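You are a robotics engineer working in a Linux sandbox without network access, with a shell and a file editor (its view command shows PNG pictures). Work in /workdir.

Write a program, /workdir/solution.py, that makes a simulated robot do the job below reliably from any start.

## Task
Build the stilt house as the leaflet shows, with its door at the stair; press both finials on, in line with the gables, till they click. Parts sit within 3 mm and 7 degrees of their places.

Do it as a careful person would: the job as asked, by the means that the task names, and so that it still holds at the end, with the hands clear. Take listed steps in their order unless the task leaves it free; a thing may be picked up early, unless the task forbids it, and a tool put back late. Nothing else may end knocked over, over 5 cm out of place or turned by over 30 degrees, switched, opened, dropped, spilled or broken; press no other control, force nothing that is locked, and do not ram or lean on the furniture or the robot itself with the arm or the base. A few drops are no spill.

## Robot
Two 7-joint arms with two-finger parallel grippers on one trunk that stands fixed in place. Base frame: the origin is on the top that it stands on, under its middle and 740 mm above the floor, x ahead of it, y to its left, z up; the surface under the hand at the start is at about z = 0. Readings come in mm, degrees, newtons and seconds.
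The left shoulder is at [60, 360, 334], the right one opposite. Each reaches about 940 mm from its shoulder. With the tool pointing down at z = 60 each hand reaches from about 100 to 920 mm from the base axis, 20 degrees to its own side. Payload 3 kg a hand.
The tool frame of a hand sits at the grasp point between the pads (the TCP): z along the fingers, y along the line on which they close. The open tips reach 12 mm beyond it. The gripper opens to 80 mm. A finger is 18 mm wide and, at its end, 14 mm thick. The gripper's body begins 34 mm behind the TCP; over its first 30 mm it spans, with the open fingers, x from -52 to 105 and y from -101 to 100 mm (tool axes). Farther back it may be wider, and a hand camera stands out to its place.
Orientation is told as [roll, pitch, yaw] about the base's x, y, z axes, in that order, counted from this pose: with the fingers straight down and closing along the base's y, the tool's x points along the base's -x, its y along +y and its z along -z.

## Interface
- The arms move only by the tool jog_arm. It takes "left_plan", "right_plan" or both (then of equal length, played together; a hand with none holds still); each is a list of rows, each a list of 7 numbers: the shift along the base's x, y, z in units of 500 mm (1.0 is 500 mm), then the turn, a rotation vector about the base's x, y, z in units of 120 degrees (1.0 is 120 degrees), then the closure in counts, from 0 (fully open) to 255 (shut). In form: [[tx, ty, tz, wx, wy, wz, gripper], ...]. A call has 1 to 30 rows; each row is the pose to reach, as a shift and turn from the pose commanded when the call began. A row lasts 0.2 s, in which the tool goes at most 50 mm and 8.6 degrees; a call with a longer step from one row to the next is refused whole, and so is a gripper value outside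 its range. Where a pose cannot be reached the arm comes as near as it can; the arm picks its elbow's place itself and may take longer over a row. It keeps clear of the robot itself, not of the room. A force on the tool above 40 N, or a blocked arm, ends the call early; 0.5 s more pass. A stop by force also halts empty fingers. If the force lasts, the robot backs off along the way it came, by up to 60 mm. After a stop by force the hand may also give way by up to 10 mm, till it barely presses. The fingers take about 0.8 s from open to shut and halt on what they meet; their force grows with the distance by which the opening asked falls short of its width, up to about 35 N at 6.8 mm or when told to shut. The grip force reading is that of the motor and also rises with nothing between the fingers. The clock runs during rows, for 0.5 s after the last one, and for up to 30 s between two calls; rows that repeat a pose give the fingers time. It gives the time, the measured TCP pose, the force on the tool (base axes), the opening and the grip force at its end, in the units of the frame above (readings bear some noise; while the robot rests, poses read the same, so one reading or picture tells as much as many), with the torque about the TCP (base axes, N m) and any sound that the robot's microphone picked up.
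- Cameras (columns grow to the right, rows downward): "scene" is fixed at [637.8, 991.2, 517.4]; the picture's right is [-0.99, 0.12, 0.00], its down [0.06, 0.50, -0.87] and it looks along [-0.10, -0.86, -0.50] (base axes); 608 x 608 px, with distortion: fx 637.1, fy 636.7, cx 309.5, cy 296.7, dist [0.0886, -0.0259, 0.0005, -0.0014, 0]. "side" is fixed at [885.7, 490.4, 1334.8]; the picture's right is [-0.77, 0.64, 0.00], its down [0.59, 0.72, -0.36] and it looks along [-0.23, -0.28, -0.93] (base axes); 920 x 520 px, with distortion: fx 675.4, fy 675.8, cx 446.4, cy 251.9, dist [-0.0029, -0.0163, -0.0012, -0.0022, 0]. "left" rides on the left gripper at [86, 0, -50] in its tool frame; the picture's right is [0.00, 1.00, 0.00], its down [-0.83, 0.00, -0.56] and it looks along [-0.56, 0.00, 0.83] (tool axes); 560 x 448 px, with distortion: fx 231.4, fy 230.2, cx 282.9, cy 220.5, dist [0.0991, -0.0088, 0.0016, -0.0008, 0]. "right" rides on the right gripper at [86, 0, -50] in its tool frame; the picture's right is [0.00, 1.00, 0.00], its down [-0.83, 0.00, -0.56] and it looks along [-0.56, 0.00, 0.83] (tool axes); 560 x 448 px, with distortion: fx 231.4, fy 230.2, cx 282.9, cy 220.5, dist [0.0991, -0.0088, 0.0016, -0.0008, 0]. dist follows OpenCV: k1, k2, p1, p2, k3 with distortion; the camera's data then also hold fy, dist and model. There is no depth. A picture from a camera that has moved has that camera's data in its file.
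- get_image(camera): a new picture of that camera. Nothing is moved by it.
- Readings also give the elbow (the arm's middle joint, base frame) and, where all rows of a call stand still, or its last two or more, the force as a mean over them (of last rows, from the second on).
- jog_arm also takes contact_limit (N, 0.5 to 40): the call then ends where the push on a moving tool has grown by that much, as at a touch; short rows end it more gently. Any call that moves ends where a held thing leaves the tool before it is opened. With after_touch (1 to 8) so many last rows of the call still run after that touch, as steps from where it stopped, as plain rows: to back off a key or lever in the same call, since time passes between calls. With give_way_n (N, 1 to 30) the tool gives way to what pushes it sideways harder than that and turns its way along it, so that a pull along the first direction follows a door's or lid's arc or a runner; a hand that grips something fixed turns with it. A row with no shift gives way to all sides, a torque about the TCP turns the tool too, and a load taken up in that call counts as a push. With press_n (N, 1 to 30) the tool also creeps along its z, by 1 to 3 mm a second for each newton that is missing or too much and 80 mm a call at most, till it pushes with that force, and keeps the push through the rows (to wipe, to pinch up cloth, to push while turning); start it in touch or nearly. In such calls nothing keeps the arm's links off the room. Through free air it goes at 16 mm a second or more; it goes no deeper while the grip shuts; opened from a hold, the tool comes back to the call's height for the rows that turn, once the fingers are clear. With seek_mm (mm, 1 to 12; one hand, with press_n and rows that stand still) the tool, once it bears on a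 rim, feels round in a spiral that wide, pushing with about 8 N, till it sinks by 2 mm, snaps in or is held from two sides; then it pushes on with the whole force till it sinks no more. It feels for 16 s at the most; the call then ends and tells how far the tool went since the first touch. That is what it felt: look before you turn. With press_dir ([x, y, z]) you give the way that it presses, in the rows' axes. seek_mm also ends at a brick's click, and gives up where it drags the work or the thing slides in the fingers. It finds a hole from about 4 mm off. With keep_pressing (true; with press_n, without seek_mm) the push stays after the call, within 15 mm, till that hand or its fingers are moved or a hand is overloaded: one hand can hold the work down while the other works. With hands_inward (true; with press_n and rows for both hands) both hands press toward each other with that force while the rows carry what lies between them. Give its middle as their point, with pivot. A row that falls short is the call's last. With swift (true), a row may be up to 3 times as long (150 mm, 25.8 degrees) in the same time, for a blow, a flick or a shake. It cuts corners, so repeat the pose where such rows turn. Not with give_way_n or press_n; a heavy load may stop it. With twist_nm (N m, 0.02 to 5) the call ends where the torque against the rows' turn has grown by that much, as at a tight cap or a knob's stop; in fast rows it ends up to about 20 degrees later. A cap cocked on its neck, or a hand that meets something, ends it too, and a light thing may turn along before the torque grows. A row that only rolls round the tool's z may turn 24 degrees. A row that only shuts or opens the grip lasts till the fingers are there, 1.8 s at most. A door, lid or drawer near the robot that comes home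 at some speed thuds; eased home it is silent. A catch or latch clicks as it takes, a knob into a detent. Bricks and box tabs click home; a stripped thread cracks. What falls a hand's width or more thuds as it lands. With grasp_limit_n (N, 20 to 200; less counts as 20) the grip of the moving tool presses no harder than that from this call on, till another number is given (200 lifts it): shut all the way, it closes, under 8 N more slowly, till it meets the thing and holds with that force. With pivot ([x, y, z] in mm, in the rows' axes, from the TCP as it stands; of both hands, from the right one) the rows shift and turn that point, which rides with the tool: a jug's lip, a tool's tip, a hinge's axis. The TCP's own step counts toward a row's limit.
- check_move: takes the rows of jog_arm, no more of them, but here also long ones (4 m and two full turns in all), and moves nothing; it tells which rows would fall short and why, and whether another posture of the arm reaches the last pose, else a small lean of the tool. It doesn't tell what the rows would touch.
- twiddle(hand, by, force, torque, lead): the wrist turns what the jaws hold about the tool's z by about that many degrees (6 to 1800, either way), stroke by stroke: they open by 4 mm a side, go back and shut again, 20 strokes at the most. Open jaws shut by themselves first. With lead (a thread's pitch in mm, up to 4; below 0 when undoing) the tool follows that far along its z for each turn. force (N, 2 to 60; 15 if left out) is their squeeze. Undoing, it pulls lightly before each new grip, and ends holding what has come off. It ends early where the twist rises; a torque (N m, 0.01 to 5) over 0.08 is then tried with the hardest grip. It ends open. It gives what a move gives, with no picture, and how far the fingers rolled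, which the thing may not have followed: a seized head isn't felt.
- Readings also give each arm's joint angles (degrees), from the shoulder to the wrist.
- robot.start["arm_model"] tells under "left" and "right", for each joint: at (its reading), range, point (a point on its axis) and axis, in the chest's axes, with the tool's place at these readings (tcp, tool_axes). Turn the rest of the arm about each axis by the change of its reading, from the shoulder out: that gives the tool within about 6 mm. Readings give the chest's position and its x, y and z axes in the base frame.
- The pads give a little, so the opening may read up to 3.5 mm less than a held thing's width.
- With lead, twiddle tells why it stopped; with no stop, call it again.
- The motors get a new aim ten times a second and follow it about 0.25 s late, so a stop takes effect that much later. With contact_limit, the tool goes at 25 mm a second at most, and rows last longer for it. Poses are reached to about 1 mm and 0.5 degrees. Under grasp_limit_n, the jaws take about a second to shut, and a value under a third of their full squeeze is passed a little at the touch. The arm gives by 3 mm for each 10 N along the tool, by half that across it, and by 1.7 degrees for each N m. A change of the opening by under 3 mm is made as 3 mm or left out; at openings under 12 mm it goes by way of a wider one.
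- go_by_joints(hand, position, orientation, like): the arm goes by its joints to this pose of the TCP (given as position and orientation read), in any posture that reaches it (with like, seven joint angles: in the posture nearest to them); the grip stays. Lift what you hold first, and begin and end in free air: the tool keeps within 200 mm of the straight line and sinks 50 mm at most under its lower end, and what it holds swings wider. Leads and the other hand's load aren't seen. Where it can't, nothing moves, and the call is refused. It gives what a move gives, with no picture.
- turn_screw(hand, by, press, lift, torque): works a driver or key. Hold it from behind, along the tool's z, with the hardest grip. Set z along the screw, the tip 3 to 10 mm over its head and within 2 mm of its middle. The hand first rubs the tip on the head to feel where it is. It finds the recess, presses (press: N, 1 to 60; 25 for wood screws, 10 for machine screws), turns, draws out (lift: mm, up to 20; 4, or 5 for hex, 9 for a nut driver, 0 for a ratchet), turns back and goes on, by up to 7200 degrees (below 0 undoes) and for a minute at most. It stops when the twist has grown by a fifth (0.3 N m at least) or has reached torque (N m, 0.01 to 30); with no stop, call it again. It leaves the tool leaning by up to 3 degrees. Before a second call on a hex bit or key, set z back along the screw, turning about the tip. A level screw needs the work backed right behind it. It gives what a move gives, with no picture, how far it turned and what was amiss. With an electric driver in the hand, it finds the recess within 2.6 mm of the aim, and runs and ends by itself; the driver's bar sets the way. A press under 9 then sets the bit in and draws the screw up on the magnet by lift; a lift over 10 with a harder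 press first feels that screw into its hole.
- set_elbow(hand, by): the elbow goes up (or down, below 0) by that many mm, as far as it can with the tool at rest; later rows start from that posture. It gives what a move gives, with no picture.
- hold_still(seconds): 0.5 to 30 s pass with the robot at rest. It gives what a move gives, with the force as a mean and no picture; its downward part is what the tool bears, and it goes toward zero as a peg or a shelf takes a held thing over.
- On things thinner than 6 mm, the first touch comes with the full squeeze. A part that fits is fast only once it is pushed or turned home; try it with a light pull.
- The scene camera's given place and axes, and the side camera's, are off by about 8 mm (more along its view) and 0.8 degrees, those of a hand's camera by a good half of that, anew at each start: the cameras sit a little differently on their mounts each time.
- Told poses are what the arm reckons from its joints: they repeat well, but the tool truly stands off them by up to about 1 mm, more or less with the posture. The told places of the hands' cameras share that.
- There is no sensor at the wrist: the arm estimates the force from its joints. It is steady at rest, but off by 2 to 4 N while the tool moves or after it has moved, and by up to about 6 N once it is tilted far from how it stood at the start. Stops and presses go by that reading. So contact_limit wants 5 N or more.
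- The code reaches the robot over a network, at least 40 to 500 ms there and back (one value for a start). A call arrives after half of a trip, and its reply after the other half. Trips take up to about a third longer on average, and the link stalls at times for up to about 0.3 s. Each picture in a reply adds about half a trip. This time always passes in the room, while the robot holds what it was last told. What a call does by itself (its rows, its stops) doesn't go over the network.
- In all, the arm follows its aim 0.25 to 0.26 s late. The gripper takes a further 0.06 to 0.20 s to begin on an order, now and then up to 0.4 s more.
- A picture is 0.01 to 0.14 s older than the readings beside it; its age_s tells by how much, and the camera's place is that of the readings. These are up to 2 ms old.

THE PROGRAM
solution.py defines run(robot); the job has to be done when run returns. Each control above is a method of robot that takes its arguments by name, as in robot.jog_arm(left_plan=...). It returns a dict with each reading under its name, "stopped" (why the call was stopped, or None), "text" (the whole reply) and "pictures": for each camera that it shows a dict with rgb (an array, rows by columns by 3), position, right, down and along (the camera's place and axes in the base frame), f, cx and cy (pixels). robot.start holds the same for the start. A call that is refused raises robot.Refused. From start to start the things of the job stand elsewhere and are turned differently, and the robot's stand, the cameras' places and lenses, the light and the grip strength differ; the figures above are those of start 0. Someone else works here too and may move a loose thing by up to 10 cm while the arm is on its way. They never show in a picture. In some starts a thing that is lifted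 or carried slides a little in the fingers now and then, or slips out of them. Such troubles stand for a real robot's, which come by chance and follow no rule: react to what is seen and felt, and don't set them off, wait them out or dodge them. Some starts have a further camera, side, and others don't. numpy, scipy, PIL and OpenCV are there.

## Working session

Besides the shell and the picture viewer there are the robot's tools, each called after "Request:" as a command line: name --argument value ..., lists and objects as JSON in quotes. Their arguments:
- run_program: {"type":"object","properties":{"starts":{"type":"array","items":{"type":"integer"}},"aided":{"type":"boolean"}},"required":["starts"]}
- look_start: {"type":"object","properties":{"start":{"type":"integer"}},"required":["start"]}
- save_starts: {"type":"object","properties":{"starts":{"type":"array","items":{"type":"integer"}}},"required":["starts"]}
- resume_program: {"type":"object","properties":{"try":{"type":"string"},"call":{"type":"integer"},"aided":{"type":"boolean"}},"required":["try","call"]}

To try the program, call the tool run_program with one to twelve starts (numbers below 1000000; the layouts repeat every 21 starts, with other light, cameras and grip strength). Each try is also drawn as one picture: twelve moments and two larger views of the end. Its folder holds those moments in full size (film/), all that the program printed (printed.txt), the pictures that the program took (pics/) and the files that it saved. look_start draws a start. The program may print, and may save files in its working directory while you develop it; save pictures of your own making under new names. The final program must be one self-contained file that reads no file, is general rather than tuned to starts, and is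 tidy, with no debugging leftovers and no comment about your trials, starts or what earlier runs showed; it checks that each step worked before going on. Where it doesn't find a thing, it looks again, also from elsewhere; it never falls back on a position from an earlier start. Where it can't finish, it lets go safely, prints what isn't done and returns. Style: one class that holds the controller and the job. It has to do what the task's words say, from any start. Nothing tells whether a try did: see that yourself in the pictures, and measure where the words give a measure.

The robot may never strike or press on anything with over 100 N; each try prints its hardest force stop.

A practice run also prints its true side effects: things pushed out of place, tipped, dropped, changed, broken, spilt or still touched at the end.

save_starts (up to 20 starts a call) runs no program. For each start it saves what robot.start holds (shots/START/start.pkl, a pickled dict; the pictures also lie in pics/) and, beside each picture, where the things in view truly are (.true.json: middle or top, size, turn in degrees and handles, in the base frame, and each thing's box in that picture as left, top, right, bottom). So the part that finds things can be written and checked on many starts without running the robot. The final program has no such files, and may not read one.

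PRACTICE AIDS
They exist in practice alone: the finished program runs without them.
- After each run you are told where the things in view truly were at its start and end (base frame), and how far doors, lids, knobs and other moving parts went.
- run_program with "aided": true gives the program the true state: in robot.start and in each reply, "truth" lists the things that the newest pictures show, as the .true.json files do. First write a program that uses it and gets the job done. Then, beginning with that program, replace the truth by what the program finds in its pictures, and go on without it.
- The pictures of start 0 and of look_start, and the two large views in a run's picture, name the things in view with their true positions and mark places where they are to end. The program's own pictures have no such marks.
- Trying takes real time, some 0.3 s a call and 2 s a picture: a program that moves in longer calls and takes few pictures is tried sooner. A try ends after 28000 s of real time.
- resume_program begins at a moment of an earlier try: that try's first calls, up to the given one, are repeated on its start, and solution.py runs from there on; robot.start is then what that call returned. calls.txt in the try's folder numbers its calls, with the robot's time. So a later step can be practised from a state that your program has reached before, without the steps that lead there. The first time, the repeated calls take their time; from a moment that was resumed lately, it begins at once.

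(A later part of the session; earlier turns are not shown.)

```bash
cd /workdir; cat src/p7*
```

```text
    # ------------------------------------------------------------------ keeping clear

    def standing(self, *left_out):
        """The things that no hand holds; a missing one is taken to be where it was last."""
        return self.without(self.things + self.missing,
                            [*left_out, *(arm.load for arm in self.arms.values())])

    @staticmethod
    def box_distances(boxes, points):
        """The distance of each column of points from the nearest of some boxes."""
        outside = np.maximum(boxes[:, 0, :, None] - points, points - boxes[:, 1, :, None])
        return np.sqrt((np.maximum(outside, 0) ** 2).sum(axis=1).min(axis=0))

    def box_gap(self, boxes, pose, things, most=25.0):
        """How far boxes in a pose's frame are from some things."""
        inverse = inv(pose)
        for thing in things:
            seen, doubt = inverse @ thing.pose, 3 if thing.kind == "leaflet" else 0
            middle = self.carry(seen, thing.shape.middle)
            reach = abs(seen[:3, :3]) @ thing.shape.half + most + doubt
            near = ((boxes[:, 0] < middle + reach) & (boxes[:, 1] > middle - reach)).all(axis=1)
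            if most > 0 and near.any():
                points = np.float32(seen[:3, :3]) @ thing.shape.cloud + np.float32(seen[:3, 3:])
                most = min(most, self.box_distances(np.float32(boxes[near]), points).min() - doubt)
        return most

    @staticmethod
    def least(boxes, pose, axis):
        """The least coordinate along one of the base's axes of boxes in a pose's frame."""
        row = pose[..., axis, :3]
        reach = row @ boxes.sum(axis=1).T - abs(row) @ (boxes[:, 1] - boxes[:, 0]).T
        return reach.min(axis=-1) / 2 + pose[..., axis, 3]

    def hand_gap(self, tool, opening, things, most=25.0):
        """How far a hand is from things, from the shoulders' columns and from what lies behind.

        The very tips of the fingers do not count: they may come down on what a flat part lies on.
        """
        boxes, feet = self.hand_boxes(opening), self.feet
        columns = self.box_distances(boxes, self.carry(inv(tool), feet[:, :3]).T) - feet[:, 3]
        boxes[:2, 1, 2] -= 2
        if self.least(boxes[:2], tool, 2) < 2:
            return 0
        gap = min(self.least(boxes[2:], tool, 2), self.least(boxes, tool, 0), columns.min())
        return self.box_gap(boxes, tool, things, min(gap, most))

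    def load_gap(self, shape, pose, things):
        """How far a carried part is from things and the table, less the way that it may slide."""
        box = np.array([[shape.middle - shape.half, shape.middle + shape.half]])
        height, slide = self.carry(pose, shape.corners)[:, 2].min(), min(0.4 * shape.radius, 20)
        return min(height, self.box_gap(box, pose, things, 25 + slide)) - slide

    def link_gap(self, arm, things):
        """How far an arm's links are from the table and from things."""
        balls = self.link_balls(arm)
        gap = (balls[:, 2] - balls[:, 3]).min()
        for thing in things:
            reach = norm(balls[:, :3] - self.middle(thing), axis=1) - thing.shape.radius
            near = balls[reach - balls[:, 3] < 25]
            if len(near):
                gap = min(gap, (cdist(near[:, :3], self.points(thing, 3)) - near[:, 3:]).min() - 5)
        return gap

    def gap_between(self, arm, other):
        first, second = self.arm_balls(arm), self.arm_balls(other)
        return (cdist(first[:, :3], second[:, :3]) - first[:, 3:] - second[:, 3]).min()

    def gap_to_things(self, arm, things):
        """How far an arm with its hand and load is from things."""
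        gaps = [self.hand_gap(arm.tool, arm.opening, things), self.link_gap(arm, things)]
        if arm.load:
            gaps.append(self.load_gap(arm.load.shape, arm.tool @ arm.grasp, things))
        return min(gaps)

    def gap(self, arm):
        """How far an arm with its hand and load is from all else."""
        return min(self.gap_to_things(arm, self.standing()), self.gap_between(arm, self.other(arm)))

    @staticmethod
    def leeway(arm, joints):
        """How far the joint nearest to a limit is from it."""
        return abs(arm.limits - joints[:, None]).min()

    def stance(self, arm, tool, **changes):
        """An arm as it would stand with its tool at a pose, or None if it does not reach it.

        An arm that holds a part may go a little farther than one that has yet to choose its grip.
        """
        shift, turn = self.difference(arm.tool, tool)
        near, grace = arm.load and norm(shift) < 120 and norm(turn) < 20, 2 * bool(arm.load)
        joints = self.solve(arm, tool, arm.joints, 15) if near else self.posture_for(arm, tool)
        if joints is None or self.leeway(arm, joints) < (2.5 if near else 5 - grace):
            return None
        strain = max(14 - abs(arm.limits[6] - joints[6]).min(), abs(joints[2]) - 40, abs(joints[4]) - 120)
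        return self.changed(arm, tool=tool, joints=joints, **changes) if near or strain < 2 * grace else None

    def following(self, arm, poses):
        """An arm as it would stand at each of these poses in turn, as far as it gets."""
        joints, least = arm.joints, min(2.3, self.leeway(arm, arm.joints))
        for pose in poses:
            joints = self.solve(arm, pose, joints)
            if joints is None or self.leeway(arm, joints) < least:
                return
            yield self.changed(arm, tool=pose, joints=joints)

    def follow(self, arm, poses):
        """An arm's stances at all these poses, or None if it falls short."""
        stances = list(self.following(arm, poses))
        return stances if len(stances) == len(poses) else None

    def porches(self, stance, heights):
        """Poses by way of which a tool may come or go: straight above, or upright and well out."""
        tool, shoulder = stance.tool, stance.points[0, :2]
        out = tool[:2, 3] - shoulder
        place = (*(shoulder + self.unit(out) * np.clip(norm(out), 400, 600)), tool[2, 3])
        upright = self.pose(place, (0, 0, self.twist(self.TOOL_DOWN, tool))) @ self.TOOL_DOWN
        for height in heights:
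            above, beside = (self.raised(pose, max(0, height - pose[2, 3])) for pose in (tool, upright))
            yield from ([above], [above, beside], [beside])

    def clear_run(self, start, poses, gap):
        """An arm's stances at these poses for as long as it stays clear by a measure.

        An arm that starts in a tight spot has to gain room as it goes.
        """
        slack = gap(start) - 1

        def is_clear(stance):
            return gap(stance) > min(self.TRAVEL_GAP - 3, slack + 0.2 * norm((stance.tool - start.tool)[:2]))

        return list(itertools.takewhile(is_clear, self.following(start, poses)))

    def leg(self, start, corners, gap):
        """Stances a row apart on a clear way through corners, resting at each; or None."""
        stances = [start]
        for corner in corners:
            last = stances[-1]
            if not np.allclose(last.tool, corner, atol=0.01):
                poses = self.arc(last, last.tool, corner, self.twist(last.tool, corner))
                way = self.clear_run(last, poses, gap)
                if len(way) < len(poses):
                    return None
                stances += way + way[-1:]
        return stances

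    def may_swing(self, stance, joints):
        """Whether an arm has room to change into another posture with its tool where it is."""
        count = int(abs(joints - stance.joints).max() / 8) + 2
        for passing in np.linspace(stance.joints, joints, count):
            tool = self.chain(stance, passing)[0]
            if (norm((tool - stance.tool)[:, 3]) > 120 or
                    self.gap(self.changed(stance, tool=tool, joints=passing)) < self.TRAVEL_GAP + 6):
                return False
        untried = all(norm((stance.tool - vain)[:, 3]) > 80 for vain in stance.vain[-4:])
        return untried and stance.tool[2, 3] > 160

    def crossing(self, leaving, coming):
        """The legs that join a way out to a way in, which is given from its end; or None.

        The arm's posture drifts as it goes. So the way between is followed from both its ends,
        and where they meet the arm changes from the one posture into the other.
        """
        here, there = leaving[-1], coming[-1]
        twist, bearable = self.twist(here.tool, there.tool), min(14, self.leeway(there, coming[0].joints) - 2)
        for turn in (twist, twist - 360 * np.sign(twist)):
            poses = [here.tool] + self.arc(here, here.tool, there.tool, turn)
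            ahead = self.clear_run(here, poses, self.gap)
            behind = self.clear_run(there, poses[::-1], self.gap)
            shared = range(len(poses) - len(behind), len(ahead))
            for k in sorted({shared[n * (len(shared) - 1) // 2] for n in range(3) if shared}):
                first = leaving + ahead[:k + 1]
                second = behind[:len(poses) - k][::-1] + coming[::-1]
                before, after = first[-1], second[0]
                drift = abs(before.joints - after.joints).max()
                if drift < bearable and self.keeps_to(before, second):
                    return [first + second[1:]]
                if drift < 150 and self.keeps_to(after, second) and self.may_swing(before, after.joints):
                    return [first, second]
        return None

    def keeps_to(self, start, stances):
        """Whether an arm that follows the tool of these stances ends in about the last one's posture."""
        way = self.follow(start, [stance.tool for stance in stances])
        return way is not None and abs(way[-1].joints - stances[-1].joints).max() < 14

    def routes(self, ends, heights, tries):
        """The outcomes of so many tries to join two stances by porches at these heights."""
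        porches = [[[]] + list(self.porches(end, heights)) for end in ends]
        way = functools.cache(lambda end, k: self.leg(ends[end], porches[end][k], self.gap))
        pairs = itertools.product(*(range(len(each)) for each in porches))
        pairs = sorted(pairs, key=lambda pair: max(pair) + 2 * abs(pair[0] - pair[1]))
        usable = ((way(0, out), way(1, back)) for out, back in pairs if way(0, out) and way(1, back))
        return itertools.starmap(self.crossing, itertools.islice(usable, tries))

    def route(self, arm, goal):
        """A clear way to a stance, as legs of stances with a change of posture between; or None.

        A part is carried low if that can be done.
        """
        ends = (arm, self.changed(arm, tool=goal.tool, joints=goal.joints))
        if self.gap(ends[1]) < 8:
            return None
        low = self.routes(ends, self.LOW_PORCH_HEIGHTS, 8 * bool(arm.load))
        return next(filter(None, itertools.chain(low, self.routes(ends, self.PORCH_HEIGHTS, 25))), None)

    def try_travel(self, arm, goal):
        """Takes an arm to a stance if there is a clear way. Tells whether it got there."""
        legs = goal and self.route(arm, goal)
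        return bool(legs) and all(
            (leg is legs[0] or self.change_posture(arm, leg[0].joints))
            and self.jog(arm, self.paced(arm, [each.tool for each in leg])) for leg in legs)

    def paced(self, arm, poses):
        """Poses a row apart that lead a tool through these. A part is carried at a gentle pace."""
        poses = list(itertools.dropwhile(lambda pose: np.allclose(pose, arm.tool, atol=0.01), poses))
        step = self.CARRYING_SHIFT if arm.load else self.ROW_SHIFT
        return [pose for ends in zip([arm.tool] + poses, poses) for pose in self.line(*ends, step)]

    def park(self, arm, *others):
        """Takes an arm up and out to its own side, if it can be, clear of some stances of the other."""
        side = np.sign(arm.points[0, 1])
        stances = (self.stance(arm, self.pose((x, side * y, 320)) @ self.TOOL_DOWN)
                   for x, y in ((480, 440), (420, 540), (560, 380), (330, 700)))
        stances = sorted(filter(None, stances),
                         key=lambda stance: any(self.gap_between(stance, other) < 25 for other in others))
        return any(self.try_travel(arm, stance) for stance in stances)

    def travel(self, arm, goal):
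        """Takes an arm to a stance, after sending the other arm aside if need be."""
        for aside in (None, self.other(arm), arm, self.other(arm)):
            if aside:
                self.park(aside, *[goal] * (aside is not arm))
            if self.try_travel(arm, goal):
                return
        arm.vain.append(goal.tool)
        raise RuntimeError(f"the {arm.name} hand finds no way")
```

```bash
cd /workdir; cat src/p91*
```

```text
    # ------------------------------------------------------------------ picking and placing

    def house(self):
        return [self.board] + [thing for thing in self.things if thing.seat]

    @staticmethod
    def home(seat):
        """The pose of a part that sits in a seat."""
        return seat.base.pose @ seat.pose

    def lose(self, thing, reason):
        """Puts a thing down as missing, and ends the present attempt."""
        self.miss(thing)
        raise RuntimeError(f"the {thing.kind} {reason}")

    def confirm(self, thing, views):
        """Measures a lying part anew, till it stays where it is taken to be."""
        turn = not thing.shape.round or abs(thing.pose[2, 2]) < 0.9
        for _ in range(3):
            start = thing.pose
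            merit = self.search_about(thing, views, start, self.spread((2, 2, 0), (0, 0, 3 * turn)),
                                      self.on_level(2, 4 * turn))
            if self.travelled(thing, start) < 2:
                break
        if merit < (0.2 if thing.astray else 0.3):
            self.lose(thing, "is not where it was")

    def way_over(self, tool, heights, steps):
        """Poses from each of some heights over a grip to the next, in steps of these lengths."""
        corners = [self.over(tool, height) for height in heights]
        return [pose for stretch in zip(corners, corners[1:], steps) for pose in self.line(*stretch)]

    def lift(self, arm, rise):
        """Takes a tool up from a grip, slowly at first."""
        self.jog(arm, self.way_over(arm.tool, (0, 15, 30, min(70, rise), rise), (5, 20, 20, 20)))

    def close_on(self, arm, thing, grasp, poses):
        """Leads open fingers through poses onto a part and shuts them. Tells whether they hold it."""
        opening = arm.opening
        self.jog(arm, poses, contact_limit=9)
        if norm((arm.tool - poses[-1])[:, 3]) < 2.5:
            self.set_opening(arm, 0)
            if max(0 if grasp.rough else grasp.width - 4.5, 1.5) < arm.opening < grasp.width + 3:
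                arm.load, arm.askew = thing, grasp.rough
                arm.grasp = arm.first_grasp = inv(arm.tool) @ thing.pose
                arm.width = grasp.width if grasp.rough else min(grasp.width, arm.opening + 1.5)
                return True
            self.set_opening(arm, opening)
        return False

    def grip(self, thing, plan):
        """Comes down on a part and takes hold of it."""
        tool, rise = thing.pose @ plan.grasp.tool, plan.pick.rise
        self.glide(plan.arm, self.over(tool, rise))
        way = self.way_over(tool, (rise, min(70, rise), 29, 3, 0), (10, 10, 10, 1))
        if not self.close_on(plan.arm, thing, plan.grasp, way):
            plan.arm.vain.append(tool)
            self.lift(plan.arm, rise)
            self.lose(thing, "is not felt where it was seen")

    def approach(self, plan):
        self.set_opening(plan.arm, plan.pick.low.opening)
        self.travel(plan.arm, plan.pick.top)

    def pick(self, thing, plan):
        """Goes to a part, looks whether it is still there, grips it and lifts it."""
        self.approach(plan)
        self.confirm(thing, [self.look(plan.arm)])
        self.grip(thing, plan)
        self.lift(plan.arm, plan.pick.rise)

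    def two_views(self, arm):
        """A view of each hand; where they disagree, that of this hand counts."""
        views = [self.look(arm), self.look(self.other(arm))]
        views[0].play, views[1].play = 0.15, 1.0
        return views

    def measure_house(self, views):
        self.fit(views, [(self.house(), self.spread((1.5, 1.5, 0.4), (0.02, 0.02, 0.5)))], (5, 3, 2))

    def both_views(self, arm):
        """A view of each hand, and the house measured anew as the working hand sees it."""
        views = self.two_views(arm)
        self.measure_house(views)
        if self.merit(self.board, views) < 0.2:
            self.lose(self.board, "is not where it was")
        return views

    def search_load(self, arm, views, slack):
        """Seeks a held part in the plane of the pads, more widely if it has slid. Tells its merit.

        The farther a pose lies from the former one, the better it has to show.
        """
        load, former, found = arm.load, arm.load.pose, []
        for shift, turn, count in ((4, 5, 1200), (12, 5, 5000), (16, 20, 6000), (4, 5, 1200)):
            start, slide = load.pose, self.spread((shift, 0.3, shift), (0.5, turn, 0.5), arm.tool)
            merit = self.search_about(load, views, arm.tool, slide, slack, count)
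            found.append((merit - 0.004 * self.travelled(load, former), merit, load.pose))
            if merit > 0.6 and self.travelled(load, start) < 2:
                break
        _, merit, load.pose = max(found, key=lambda each: each[0])
        return merit

    def measure_load(self, arm, views, base=None):
        """Measures how a part sits in the fingers, and where the part that is to bear it is.

        Tells whether the part is made out, and how far it has slid.
        """
        load, start = arm.load, arm.load.pose
        slack = self.spread((1.5, 0.5, 1.5), (0.7, 2, 0.7), arm.tool)
        merit = self.search_load(arm, views, slack)
        plain = merit > self.LEAST_MERIT + 0.1 * (self.travelled(load, start) > 10)
        if not plain:
            load.pose = start
        groups = [([load], slack)]
        if base:
            groups.append(([base], self.spread((0.4, 0.4, 0.3), (0.1, 0.1, 0.3))))
        if base and base is not self.board:
            groups.append((self.without(self.house(), [base]), self.spread(0.2, 0.05)))
        self.fit(views, groups, (3, 2, 1.5, 1.5))
        arm.grasp = inv(arm.tool) @ load.pose
        return plain, self.travelled(load, start)

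    def lower(self, arm, goal, entry):
        """Lowers a held part into its place. Tells how far above it the part has stopped."""
        tool = goal @ inv(arm.grasp)
        high = self.raised(tool, entry + 2)
        if self.glide(arm, high, 5, contact_limit=12):
            self.jog(arm, [high] + self.line(high, self.raised(tool, -0.8), 1.5), contact_limit=8)
        return arm.tool[2, 3] - tool[2, 3]

    def rub_in(self, arm, height, radius):
        """Leads a part that bears on a rim round a spiral, so lightly that what is below stays.

        The part stands that high above its place; tells how high it stands afterwards.
        """
        level, shares = arm.tool[2, 3] - height, np.linspace(0, 1, 19)
        places = radius * (0.4 + 0.6 * shares) * np.exp(4.5j * np.pi * shares)
        spiral = [self.moved(arm.tool, (place.real, place.imag, 0)) for place in places]
        self.jog(arm, spiral + [arm.tool], press_n=2, press_dir=[0, 0, -1])
        self.glide(arm, self.raised(arm.tool, level - 0.8 - arm.tool[2, 3]), 1.5, contact_limit=8)
        return arm.tool[2, 3] - level

    def release(self, arm, access):
        arm.load = None
        self.set_opening(arm, access.low.opening)
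        self.lift(arm, access.rise)

    def put_down(self, plan):
        """Sets a held part down on the table. One that is not made out has to be looked for afterwards."""
        arm, thing, access = plan.arm, plan.arm.load, plan.place
        self.travel(arm, access.top)
        plain, slide = (False, 0) if arm.askew else self.measure_load(arm, [self.look(arm)])
        if slide > 3:
            access = self.way_in(thing, self.raised(plan.pose, 3))
        self.lower(arm, self.raised(plan.pose, -2), 8)
        self.release(arm, access)
        thing.pose, thing.astray = plan.pose, False
        if not plain:
            self.lose(thing, "may have been laid down askew")

    def drag(self, thing, plan):
        """Draws a part along with a corner of the shut fingers in its window, and then looks for it."""
        arm, shift = plan.arm, (plan.place.low.tool - plan.pick.low.tool)[:3, 3] * (1, 1, 0)
        self.approach(plan)
        self.confirm(thing, [self.look(arm)])
        top, out, tool = (self.over(thing.pose @ plan.grasp.tool, height)
                          for height in (plan.pick.rise, 29, 0))
        self.glide(arm, top)
        self.jog(arm, self.line(top, out, 10) + self.line(out, self.raised(tool, -7), 4), contact_limit=6)
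        strokes = int(norm(shift) / 46) + 1
        for _ in range(strokes if norm((arm.tool - tool)[:, 3]) < 8 else 0):
            stroke = [arm.tool] * 4 + self.line(arm.tool, self.moved(arm.tool, shift / strokes), 3)
            if not self.jog(arm, stroke, press_n=5, press_dir=[0, 0, -1], contact_limit=18):
                break
        thing.pose = self.moved(thing.pose, (arm.tool - tool)[:3, 3])
        self.lift(arm, plan.place.rise)
        self.lose(thing, "had to be drawn out")

    def hand_over(self, plan):
        """Passes a held part to the other hand."""
        giver, taker, thing = plan.first.arm, plan.second.arm, plan.first.arm.load
        self.park(taker)
        self.set_opening(taker, plan.taking.near.opening)
        self.travel(giver, plan.giving.near)
        if not self.try_travel(taker, plan.taking.away):
            raise RuntimeError("the hands do not get together")
        self.measure_load(giver, self.two_views(taker))
        if not self.hands_fit(self.present_grasp(giver), plan.second.grasp, 2):
            raise RuntimeError(f"the {thing.kind} has slid too far in the fingers")
        tool = thing.pose @ plan.second.grasp.tool
        self.glide(taker, tool @ self.pose((0, 0, -60)))
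        taken = self.close_on(taker, thing, plan.second.grasp, self.line(taker.tool, tool, 10))
        leaver, stances = (giver, plan.giving) if taken else (taker, plan.taking)
        leaver.load = None
        self.set_opening(leaver, stances.near.opening)
        self.glide(leaver, leaver.tool @ inv(stances.near.tool) @ stances.away.tool, 15)
        if not taken:
            raise RuntimeError(f"the other hand does not get hold of the {thing.kind}")
        self.measure_load(taker, self.two_views(taker))

    def bring_over(self, arm, seat, twin):
        """Carries a held part high over its seat, and looks at it from new sides till it is plain."""
        thing, watcher = arm.load, self.other(arm)
        for _ in range(3):
            access = self.way_in(thing, self.home(seat) @ twin)
            self.travel(arm, access.top)
            self.post_watcher(thing, access, seat.entry + 7)
            plain, slide = self.measure_load(arm, self.both_views(arm), seat.base)
            if plain and slide < 5:
                break
            watcher.vain.append(watcher.tool)

    def hover(self, arm, seat, twin):
        """Holds a part just over its seat and measures both there. Returns the stances for going in.

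        A gable comes down a little farther out, so that it passes the ends of the walls.
        """
        access = self.way_in(arm.load, self.home(seat) @ twin)
        outward = (seat.kind == "gable") * self.unit((self.home(seat) - seat.base.pose)[:2, 3])
        for _ in range(3):
            self.glide(arm, self.moved(access.low.tool, (*4 * outward, seat.entry + 7)), 15, contact_limit=12)
            _, slide = self.measure_load(arm, self.both_views(arm), seat.base)
            access = self.way_in(arm.load, self.home(seat) @ twin)
            if slide < 4:
                break
        return access

    def goes_in(self, arm, seat, aim):
        """Lowers a held part toward a seat and rubs it in if need be. Tells whether it is in."""
        height = self.lower(arm, aim, seat.entry)
        for radius in () if seat.kind == "finial" else (2, 3.2):
            if 1.3 < height < seat.entry + 3:
                height = self.rub_in(arm, height, radius)
        return height < 0.35 * seat.entry

    def insert(self, arm, seat, twin):
        """Sets a held part into its seat. If it stays out, it is lifted and tried a little aside."""
        thing = arm.load
        self.bring_over(arm, seat, twin)
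        top = arm.tool[2, 3]
        try:
            for nudge in self.NUDGES:
                access = self.hover(arm, seat, twin)
                goal = self.home(seat) @ twin
                along_pads = self.unit(np.cross(access.low.tool[:3, 1], (0, 0, 1)))
                if self.goes_in(arm, seat, self.moved(goal, nudge * along_pads)):
                    self.release(arm, access)
                    thing.pose = goal
                    return
            arm.vain.append(arm.tool)
            raise RuntimeError(f"the {thing.kind} does not go in")
        except RuntimeError:
            self.lift(arm, max(30, top - arm.tool[2, 3]))
            raise

    def way_in(self, thing, goal):
        """The stances for setting a held part down at a pose."""
        plan = self.plan_move(thing, [goal])
        if not plan:
            raise RuntimeError(f"the {thing.kind} has slid too far in the fingers")
        return plan.place

    def check_seat(self, arm, thing):
        """Measures a part that was let go, and notes whether it sits in a seat.

        It may have caught on a rim: a pose farther off is taken if it shows clearly better.
        """
        anchor, pose = self.board.pose, thing.pose
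        views = self.both_views(arm)
        thing.pose = self.board.pose @ inv(anchor) @ pose
        if thing.kind == "finial":
            self.measure_roof(views, thing)
        turn = not thing.shape.round
        slack, tilts = self.spread(1.5, (2, 2, 3 * turn)), self.spread(1.5, (3, 3, 2 * turn))
        self.fit(views, [([thing], slack)], (4, 3, 2, 1.5, 1.5))
        pose, merit = thing.pose, self.merit(thing, views)
        if thing.kind == "finial" or self.search_about(thing, views, pose, tilts, slack) < merit + 0.08:
            thing.pose = pose
        self.settle(thing)
        if self.merit(thing, views) < self.LEAST_MERIT or not thing.seat:
            self.lose(thing, "is not seen in its seat")

    def measure_roof(self, views, finial):
        """Measures how far the roof, with its finials, has slid along its ridge."""
        roof, = self.of_kind("roof")
        group = [roof] + [each for each in self.of_kind("finial") if each.seat or each is finial]
        self.fit(views, [(group, self.spread((3, 0.2, 0.2), 0.1, roof.pose))], (6, 4, 3, 2, 1.5))

    def roof_slip(self):
        """The shift by which the roof stands off its seat along its ridge."""
        roof, = self.of_kind("roof")
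        home = self.home(roof.seat)
        return home[:3, 0] * (home[:3, 0] @ (roof.pose - home)[:3, 3])

    def sits(self, thing, seat):
        """Whether a part sits in a seat. A loose finial may be turned anyhow, and slide with the roof."""
        seen = inv(self.home(seat)) @ thing.pose @ self.nearest_twin(thing, seat)
        loose, turn = seat.kind == "finial" and not seat.clicked, abs(self.twist(np.eye(4), seen))
        off = (seen[:3, 3] - (0, 0, 2 * loose)) * (0.4 if seat.kind in ("roof", "finial") else 1, 1, 1)
        return (norm(off) < 2.5 + loose and self.lean(seen) < 6 + 4 * loose
                and (turn < 6 or loose or thing.shape.round))

    def settle(self, thing):
        """Notes the seat that a part sits in. One that bears others takes on the seat's sides."""
        seats = (seat for seat in self.seats if seat.kind == thing.kind and self.sits(thing, seat))
        thing.seat = next(seats, None)
        if thing.seat and any(seat.base is thing for seat in self.seats):
            thing.pose = thing.pose @ self.nearest_twin(thing, thing.seat)

    def nearest_twin(self, thing, seat):
        """The turn that leaves a part looking the same and brings it most in line with a seat."""
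        return min(thing.shape.twins, key=lambda twin: abs(self.twist(self.home(seat), thing.pose @ twin)))

    def plan_turn(self, finial, seat):
        """A way to take a finial by its cross and turn it in line, within the wrist's range; or None."""
        cross = self.pose((0, 0, 26.5), (0, 0, 90)) @ self.TOOL_DOWN
        grasps = [Record(tool=twin @ cross, width=4, rough=False, cost=0) for twin in finial.shape.twins]
        arms, nearest, known = list(self.arms.values()), self.nearest_twin(finial, seat), {}
        for twin in (nearest, nearest @ self.spun(180)):
            for plan in self.options(finial, [self.home(seat) @ twin], arms, grasps, known, picking=True):
                if self.in_reach(finial, plan, known):
                    poses = self.line(plan.pick.low.tool, plan.place.low.tool)
                    plan.twin, plan.turning = twin, self.follow(plan.pick.low, poses)
                    if plan.turning:
                        return plan
        return None

    def turn_and_press(self, arm, seat, twin):
        """Turns a held finial in line, and presses it ever harder till it clicks.

        The hand also keeps the roof from sliding along its ridge, and draws it back if it has.
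        """
        slip = self.roof_slip()
        tool = self.moved(arm.tool, -slip, (0, 0, self.twist(arm.load.pose, self.home(seat) @ twin)))
        if not self.glide(arm, tool, 1):
            arm.vain.append(arm.tool)
            raise RuntimeError("the finial does not turn in line")
        for thing in [seat.base] + [each for each in self.of_kind("finial") if each.seat]:
            thing.pose = self.moved(thing.pose, -slip)
        self.clicked = seat.clicked
        for force in (8, 12, 16, 20, 25, 30, 30):
            if not self.clicked:
                self.jog(arm, [self.raised(tool, arm.tool[2, 3] - tool[2, 3])] * 8, press_n=force)
        seat.clicked = self.clicked

    def press_on(self, finial, seat):
        """Takes a finial that sits loose on its peg, presses it home and checks that it sits."""
        if not (plan := self.plan_turn(finial, seat)):
            raise RuntimeError("no hand can turn the finial")
        self.approach(plan)
        self.post_watcher(finial, plan.pick, 0, *plan.turning, plan.place.top)
        self.check_seat(plan.arm, finial)
        self.grip(finial, plan)
        try:
            self.turn_and_press(plan.arm, seat, plan.twin)
        finally:
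            self.release(plan.arm, plan.place)
        finial.pose = self.home(seat) @ plan.twin
        self.check_seat(plan.arm, finial)
        if not seat.clicked:
            raise RuntimeError("the finial does not click")
```

```bash
cd /workdir; cat src/p92* src/p90*
```

```text
    # ------------------------------------------------------------------ the job

    def make_seats(self):
        """The leaflet's steps: each part, what bears it, its place there, and how deep it goes in."""
        steps = [("stilt", "board", (x, y, 6), 0, 12) for y in (44, 2) for x in (-44, 44)]
        steps += [("floor", "board", (0, 23, 66), 0, 11),
                  ("window wall", "floor", (0, 35.5, 8), 0, 8),
                  ("door wall", "floor", (0, -35.5, 8), 0, 8),
                  ("gable", "floor", (-59.5, 0, 8), 90, 8), ("gable", "floor", (59.5, 0, 8), 90, 8),
                  ("jar", "board", (47, -62, 13), 0, 5), ("stair", "board", (0, -53.5, 13), 0, 5),
                  ("roof", "floor", (0, 0, 40.3), 0, 12),
                  ("finial", "roof", (-57, 0, 82), 0, 8), ("finial", "roof", (57, 0, 82), 0, 8)]
        return [Record(kind=kind, base=self.of_kind(base)[0], entry=entry, clicked=False, mishaps=0,
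                       pose=self.pose(place, (0, 0, yaw))) for kind, base, place, yaw, entry in steps]

    def of_kind(self, kind):
        return [thing for thing in self.things if thing.kind == kind]

    def twins(self, seat):
        """The ways in which a part may go into its seat; a finial first goes on loose, turned anyhow."""
        if seat.kind == "finial":
            return [self.pose((0, 0, 2.5), (0, 0, yaw)) for yaw in range(0, 360, 20)]
        return self.shapes[seat.kind].twins

    def goals(self, seat):
        return [self.home(seat) @ twin for twin in self.twins(seat)]

    def lay_aside(self, thing, plan):
        if not self.holder(thing):
            self.pick(thing, plan)
        self.put_down(plan)

    def pass_on(self, thing, plan):
        """Hands a part over; one that lies is only picked up, and measured for a new plan."""
        if self.holder(thing):
            self.hand_over(plan)
        else:
            self.pick(thing, plan.first)
            self.measure_load(plan.first.arm, [self.look(plan.first.arm)])

    def plan_regrip(self, thing, goals):
        """A move that lays a part down so that one hand can then bring it to a goal, or None."""
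        known = {}
        return self.plan_aside(thing, self.first_rests(thing.kind)[0],
                               lambda: self.plan_move(thing, goals, None, self.FAIR_COST, known))

    def plan_tumble(self, thing):
        """A move that turns a small part which is upside down as far back as can be done; or None."""
        sides = [self.pose(turn=way * tilt * axis)
                 for tilt in (25, 45, 72, 105) for way in (1, -1) for axis in np.eye(3)[:2]
                 if thing.shape.radius < self.SMALL and self.lean(thing.pose) > max(99, tilt + 20)]
        return next(filter(None, (self.plan_aside(thing, side) for side in sides)), None)

    def can_lift(self, thing):
        return self.plan_move(thing, [thing.pose], self.grasps(thing.shape) + self.rough_grasps(thing))

    def clear_neighbour(self, thing, goals):
        """Lays aside a loose part that hinders another one, where it lies or at its goal."""
        places = np.array([self.middle(thing), goals[0][:3, 3]])
        loose = sorted(filter(self.is_loose, self.standing(thing)),
                       key=lambda each: cdist(self.corners(each), places).min())
        stuck = not self.can_lift(thing)
        for count in range(1, 6 if stuck else 3):
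            with self.supposing(loose[:count], self.pose((0, 0, -1000))):
                helps = self.can_lift(thing) if stuck else (
                    self.plan_move(thing, goals, dearest=self.FAIR_COST) or self.plan_regrip(thing, goals))
            for other in loose[count - 1::-1] if helps else []:
                least = cdist([self.middle(other)], places).min() + 50
                if plan := self.plan_aside(other, other.pose,
                                           lambda: cdist([self.middle(other)], places).min() > least):
                    self.lay_aside(other, plan)
                    return True
        return False

    def shut_in(self):
        """The parts on the table that no hand would get at, once the steps before their own are done."""
        used, found = [], []
        with contextlib.ExitStack() as built:
            for seat in self.seats:
                part = self.without(self.of_kind(seat.kind), used)[0]
                if self.lowest(part) < 3 and not self.plan_move(part, [part.pose]):
                    found.append(part)
                built.enter_context(self.supposing([part], self.home(seat)))
                used.append(part)
        return found

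    def clear_site(self):
        """Lays aside what the house would shut in."""
        for thing in self.shut_in():
            if plan := self.plan_move(thing, [thing.pose]) and self.plan_aside(thing, thing.pose):
                self.lay_aside(thing, plan)

    def set_down(self, arm):
        """Frees a hand. Its part is laid down as it was laid out if that can be done, or else as it hangs.

        If the way it seems to hang allows for neither, that is not trusted any more.
        """
        thing = arm.load
        if plan := self.plan_aside(thing, self.first_rests(thing.kind)[0]):
            self.put_down(plan)
            return
        for height in (0, 10, 25):
            if plan := self.plan_aside(thing, self.TOOL_DOWN @ arm.grasp, height=height):
                self.put_down(plan)
                self.lose(thing, "had to be laid down as it hung")
        arm.grasp, arm.askew = arm.first_grasp, True
        raise RuntimeError(f"there is no room for the {thing.kind}")

    def empty_hands(self):
        for arm in self.arms.values():
            if arm.load:
                self.set_down(arm)

    def make_way(self, thing, goals):
        """Does one thing toward bringing a part to a goal, if one hand cannot do that at once."""
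        holder = self.holder(thing)
        if (holder or thing.astray) and (plan := self.plan_pass(thing, goals)):
            self.pass_on(thing, plan)
        elif plan := self.plan_regrip(thing, goals):
            self.lay_aside(thing, plan)
        elif holder:
            self.set_down(holder)
        elif plan := self.plan_tumble(thing):
            self.lay_aside(thing, plan)
            self.lose(thing, "had to be tipped over")
        elif thing.astray and (plan := self.plan_aside(thing, thing.pose)):
            self.lay_aside(thing, plan)
        elif thing.astray and (plan := self.plan_drag(thing)):
            self.drag(thing, plan)
        elif thing.astray and (plan := self.plan_aside(thing, thing.pose, grasps=self.rough_grasps(thing))):
            self.lay_aside(thing, plan)
        elif thing.astray and (plan := self.can_lift(thing)):
            self.pick(thing, plan)
            self.set_down(plan.arm)
        elif not self.clear_neighbour(thing, goals):
            if not (plan := self.plan_pass(thing, goals)):
                return False
            self.pass_on(thing, plan)
        return True

    def candidates(self, seat):
        """The parts for a seat: one that is held, at first one that lies on the board, or else all."""
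        things = [thing for thing in self.of_kind(seat.kind) if not thing.seat]
        things.sort(key=lambda thing: (thing.astray, -thing.pose[0, 3]))
        on_board = [thing for thing in things if thing.astray and seat.mishaps < 4
                    and abs(self.carry(inv(self.board.pose), self.middle(thing))[:2]).max() < 110]
        return [thing for thing in things if self.holder(thing)] or on_board or things

    def choose(self, seat):
        """A part for a seat and a plan for it, after making way for it if need be.

        If there is none, the part is looked at anew, and grips at finer steps are tried next time.
        """
        dearest = self.FAIR_COST
        for rounds_left in range(10, -1, -1):
            things, goals = self.candidates(seat), self.goals(seat)
            for thing in things:
                if plan := self.plan_move(thing, goals, dearest=dearest):
                    return thing, plan
            if dearest == np.inf:
                break
            if rounds_left < 2 or not any(self.make_way(thing, goals) for thing in things):
                dearest = np.inf
        seat.mishaps += 3
        things[0].shape.grasps, things[0].shape.grasp_step = None, 5
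        self.empty_hands()
        self.lose(things[0], "cannot be gripped")

    def fill(self, seat):
        """Brings a part into a seat while the other hand watches, and checks that it sits."""
        thing, plan = self.choose(seat)
        twin = self.twins(seat)[plan.index]
        if not self.holder(thing):
            self.post_watcher(thing, plan.place, seat.entry + 7, plan.pick.low, plan.pick.top)
            self.pick(thing, plan)
        seat.clicked = False
        self.insert(plan.arm, seat, twin)
        self.check_seat(plan.arm, thing)

    def occupant(self, seat):
        return next((thing for thing in self.things if thing.seat is seat), None)

    def open_seats(self):
        return [seat for seat in self.seats
                if not self.occupant(seat) or (seat.kind == "finial" and not seat.clicked)]

    def work_on(self, seat):
        """Does what is next for a seat. After a mishap the job goes on from how things then are."""
        try:
            if any(arm.askew or arm.load.kind != seat.kind or seat.mishaps % 3 == 2
                   for arm in self.arms.values() if arm.load):
                self.empty_hands()
            if not any(thing.seat or self.holder(thing) for thing in self.things):
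                self.clear_site()
            if self.occupant(seat):
                self.press_on(self.occupant(seat), seat)
            else:
                self.fill(seat)
        except (RuntimeError, self.robot.Refused) as mishap:
            seat.mishaps += 1
            if seat.mishaps > 19:
                raise
            print(f"Trying again: {mishap}.")
        self.find_missing()

    def inspect(self):
        """Looks at the finished house from all round."""
        views = self.look_about(self.middle(self.board) + (0, 0, 90), 290, 40, 3)
        self.check_things(self.house(), views)
        self.find_missing()

    def centre_roof(self):
        """Draws the roof back by a finial if it stands off its seat."""
        for seat in self.seats[:-3:-1] * 2:
            if not self.open_seats() and norm(self.roof_slip()) > 0.7:
                self.work_on(seat)

    def build(self):
        """Does the leaflet's steps in their order, until a look at the house finds nothing amiss."""
        self.take_stock()
        self.seats = self.make_seats()
        for _ in range(3):
            while seats := self.open_seats():
                self.work_on(seats[0])
            self.centre_roof()
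            self.inspect()
            if not self.open_seats():
                return
        raise RuntimeError("parts keep leaving their seats")

    def clear_hands(self):
        """Sets down what a hand still holds, and takes both hands away."""
        for _ in range(3):
            with contextlib.suppress(RuntimeError, self.robot.Refused):
                self.empty_hands()
        for arm in self.arms.values():
            with contextlib.suppress(RuntimeError, self.robot.Refused):
                self.back_off(arm)
                self.park(arm)

    def run(self):
        try:
            self.build()
        except (RuntimeError, self.robot.Refused) as trouble:
            left = ", ".join(seat.kind for seat in self.open_seats()) if self.seats else "all parts"
            print(f"Not done, since {trouble}. Not in place: {left or 'nothing that is known of'}.")
        self.clear_hands()


def run(robot):
    StiltHouseBuilder(robot).run()
    # ------------------------------------------------------------------ taking stock

    def look_from(self, arm, target, distance, heading, dip):
        """A view of a point from there, or None if the hand does not get there."""
        stance = self.stance(arm, self.view_pose(target, distance, heading, dip))
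        roomy = stance and self.gap_to_things(stance, self.standing()) > 24
        return self.look(arm) if roomy and self.try_travel(arm, stance) else None

    def look_over(self, hand):
        """Views from high up of a hand's side of the table."""
        views = [self.look_from(self.arms[hand], *outlook) for outlook in self.OUTLOOKS[hand]]
        return [view for view in views if view]

    def look_about(self, place, distance, dip, count):
        """Views of a place from some sides, by the nearer hand as far as it gets there."""
        views, taken = [], []
        for arm in sorted(self.arms.values(), key=lambda each: norm(each.points[0] - place)):
            if len(views) < count and not arm.load:
                self.keep_away(self.other(arm), place)
                side = np.sign(arm.points[0, 1])
                for heading in -side * np.array([0, 80, 160, -70, 120, 40, -35, 200]):
                    wanted = len(views) < count and all(abs((heading - each + 180) % 360 - 180) > 35
                                                        for each in taken)
                    if wanted and (view := self.look_from(arm, place, distance, heading, dip)):
                        views.append(view)
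                        taken.append(heading)
        return views

    def keep_away(self, arm, place):
        """Parks an arm that stands near a place."""
        balls = self.arm_balls(arm)
        if (norm(balls[:, :2] - place[:2], axis=1) - balls[:, 3]).min() < 170:
            self.park(arm)

    def first_rests(self, kind):
        """How a part is laid out for the job."""
        heights = {"stilt": 6, "gable": 16, "window wall": 16, "door wall": 16, "finial": 8}
        return self.pose([(0, 0, heights.get(kind, 0))], (0, 90 * (kind == "finial"), 0))

    def fallen_rests(self, shape, count=2000):
        """Many ways in which a part may lie: on any side or aslant, on the table or on things."""
        hull = ConvexHull(shape.corners)
        slants = self.random.normal(size=(count, 3)) * self.random.choice((1e-3, 0.15, 0.6), (count, 1))
        downs = self.unit(hull.equations[self.some_faces(hull, count), :3] + slants)
        poses = self.pose(turn=self.unit(np.cross(downs, (0, 0, -1))) * np.degrees(np.arccos(-downs[:, 2:])))
        poses[:, 2, 3] = (self.random.choice((0, 0, 0, 0, 8, 17, 17, 17, 45, 74), count)
                          - (poses[:, 2, :3] @ shape.corners.T).min(axis=1))
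        return poses

    def discover(self, kind, views):
        """Finds a thing as it is laid out; if the views do not show it well, it is sought in more."""
        least, found = 0.1 if kind == "board" else 0.25, []
        for more in (None, None, "left", "right"):
            views = views + (self.look_over(more) if more else [])
            found.append(self.find(kind, views, self.first_rests(kind)))
            thing, merit = max(found, key=lambda each: each[1])
            if merit > (least if kind in ("board", "leaflet") else 0.42):
                break
        if merit < least:
            raise RuntimeError(f"no {kind} is seen")
        self.things.append(thing)
        return thing

    def add_rack(self, kind):
        """Puts a rack under the row of parts that stand in it."""
        places = np.array([thing.pose[:2, 3] for thing in self.things if thing.kind in self.RACKS[kind]])
        x, y = np.linalg.svd(places - places.mean(axis=0))[2][0]
        pose = self.pose((*places.mean(axis=0), 0), (0, 0, np.degrees(np.arctan2(y, x))))
        self.things.append(self.make_thing(kind, pose))

    def calibrate(self, views, things, reaches):
        """Finds how both cameras sit on their mounts from things that many views share."""
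        for view in views:
            view.play = 0.3
        groups = [([thing], self.on_level(4, 4)) for thing in things]
        self.fit(views, groups, reaches, eyes=list(self.arms.values()))

    def calibrate_roughly(self, views):
        """Turns each view so that it shows the board in its place, and calibrates from that."""
        pose, aligned = self.board.pose, []
        for view in views:
            merit = self.search_about(self.board, [view], pose, self.spread(10, (0, 0, 2)),
                                      self.spread(5, 1))
            if merit > 0.45:
                camera = self.camera(view)
                view.offset = inv(camera) @ pose @ inv(self.board.pose) @ camera
                aligned.append(view)
            self.board.pose = pose
        self.calibrate(aligned, [self.board], (2, 3, 2, 2))

    def tell_walls_apart(self, views):
        """Swaps the two walls if the views suit that better."""
        walls = [thing for thing in self.things if thing.kind in ("window wall", "door wall")]
        merits = []
        for _ in range(2):
            walls[0].pose, walls[1].pose = walls[1].pose, walls[0].pose
            merits.append(sum(self.merit(wall, views) for wall in walls))
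        if merits[0] > merits[1]:
            walls[0].pose, walls[1].pose = walls[1].pose, walls[0].pose

    def take_stock(self):
        """Finds the board, the leaflet and all parts, and calibrates both cameras on them."""
        sides = {hand: self.look_over(hand) for hand in ("right", "left")}
        views = sides["right"] + sides["left"]
        self.board = self.discover("board", views)
        self.calibrate_roughly(views)
        self.discover("leaflet", views)
        for rack, kinds in self.RACKS.items():
            for kind in kinds:
                self.discover(kind, sides["right"])
            self.add_rack(rack)
        self.tell_walls_apart(sides["right"])
        for kind in ("roof", "floor", "jar", "finial", "finial", "stair"):
            self.discover(kind, sides["left"])
        for arm in self.arms.values():
            side = np.sign(arm.points[0, 1])
            near = (self.look_from(arm, self.middle(self.board), 240, -side * heading, dip)
                    for heading, dip in ((160, 75), (80, 55), (0, 70)))
            views += [view for view in near if view]
            self.park(arm)
        parts = [thing for thing in self.things if thing.kind != "leaflet"]
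        self.calibrate(views, parts, (4, 3, 2, 1.5, 1.5))
        corners = np.vstack([self.corners(thing)[:, :2] for thing in self.things])
        self.table = corners.min(axis=0), corners.max(axis=0)

    # ------------------------------------------------------------------ finding a part again

    def best_place(self, thing, views, distance):
        """Where the views best show a missing part, with the merit.

        It may be where it was, in a seat close by, shifted on the table, or fallen over.
        """
        near, found = (self.middle(thing), distance), []
        seats = [seat for seat in self.seats if seat.kind == thing.kind and not self.occupant(seat)
                 and norm((self.home(seat) - thing.pose)[:2, 3]) < 12]
        seated = [min(self.goals(seat), key=lambda goal: abs(self.twist(goal, thing.pose))) for seat in seats]
        for pose in [thing.pose] + seated:
            same = self.changed(thing, pose=pose)
            found.append((same, self.search_about(same, views, pose, self.spread(2, 4), self.spread(1.5, 2))))
        rests = np.array([self.first_rests(thing.kind)[0], thing.pose])
        for level in (True, False):
            if max(merit for _, merit in found) < 0.6:
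                found.append(self.find(thing.kind, views, rests, near, level))
            rests = self.fallen_rests(thing.shape)
        return max(found, key=lambda each: each[1])

    def seek(self, thing):
        """Looks for a missing part about its last place, in ever wider rings. Returns the close views."""
        place, views = np.append(self.middle(thing)[:2], max(40, 0.6 * self.middle(thing)[2])), []
        for distance, dip, ring in ((270, 65, 200), (330, 48, 300), (420, 75, 900)):
            views += self.look_about(place, distance, dip, 3)
            found, merit = self.best_place(thing, views, ring) if views else (None, 0)
            if merit > 0.25:
                self.things.append(found)
                close = self.look_about(self.middle(found), 150 + thing.shape.radius, 60, 2)
                self.things.pop()
                found, merit = self.best_place(found, close + views[-3:], 40)
                if merit > 0.4:
                    thing.pose = self.grounded(found)
                    return close + views
        raise RuntimeError(f"the {thing.kind} is not found again")

    def clash(self, one, other):
        """Whether two parts reach well into each other."""
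        return any(self.depth_in(planes, self.carry(inv(outer.pose), self.points(inner))).max() > 4
                   for inner, outer in ((one, other), (other, one)) for planes in outer.shape.planes)

    def check_things(self, things, views):
        """Measures things anew in views that show them; those that are not there go missing.

        Parts that others have been built upon cannot have left their seats. A loose part
        cannot be where another one has come to lie.
        """
        for thing in things:
            if thing.seat and not self.has_headroom(thing, thing.pose):
                continue
            if self.is_loose(thing) and any(self.clash(thing, other) for other in self.things
                                            if other.astray and other is not thing):
                self.miss(thing)
            elif sum(self.visible_edges(view, thing, self.things)[3].sum() for view in views) > 60:
                seen = self.changed(thing)
                self.things = self.without(self.things, [thing])
                merit = self.search_about(seen, views, seen.pose, self.spread(1.5, 2), self.spread(1.5, 2))
                self.things.append(thing)
                shift, turn = self.difference(thing.pose, seen.pose)
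                if merit < 0.2 or (merit > 0.4 and (norm(shift) > 3.5 or norm(turn) > 6)):
                    self.miss(thing)

    def grounded(self, thing):
        """The pose of a part that is seen within the table, or a little over it or a ledge, put right."""
        points = self.points(thing)
        gap = (points[:, 2] - self.levels(points, self.ledges(self.standing(thing)))).min()
        return self.raised(thing.pose, -gap if 0 < gap < 4 else max(0, -self.lowest(thing)))

    def landed(self, thing):
        """The pose of a part that has sunk straight down onto what is below it."""
        points = self.points(thing, 4)
        heights = points[:, 2] - self.levels(points, self.standing(thing))
        return self.raised(thing.pose, -max(0, heights.min()))

    def miss(self, thing):
        """Notes that a thing is not where it was taken to be."""
        if self.holder(thing):
            self.holder(thing).load = None
            thing.pose = self.landed(thing)
        self.things = self.without(self.things, [thing])
        self.missing.append(thing)
        thing.seat, thing.astray = None, True

    def find_missing(self):
        """Finds all missing parts again, and checks what lies round about them."""
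        for arm in self.arms.values():
            if self.missing and not arm.load:
                self.back_off(arm)
        checked = []
        while self.missing:
            thing, start = self.missing[0], self.missing[0].pose
            views = self.seek(thing)
            if thing is self.board:
                for part in self.house()[1:]:
                    part.pose = thing.pose @ inv(start) @ part.pose
            self.things.append(self.missing.pop(0))
            self.measure_house(views)
            self.settle(thing)
            checked.append(thing)
            near = [each for each in self.without(self.standing(), checked + self.missing)
                    if each.kind not in self.FIXTURES
                    and norm(self.middle(each) - self.middle(thing)) < 120 + each.shape.radius]
            self.check_things(near, views)
            checked += near

    def back_off(self, arm):
        """Takes a low hand straight up, if it is free to go."""
        way = self.leg(arm, [self.raised(arm.tool, max(0, 170 - arm.tool[2, 3]))], self.gap)
        if way:
            self.jog(arm, [stance.tool for stance in way[1:]])
```

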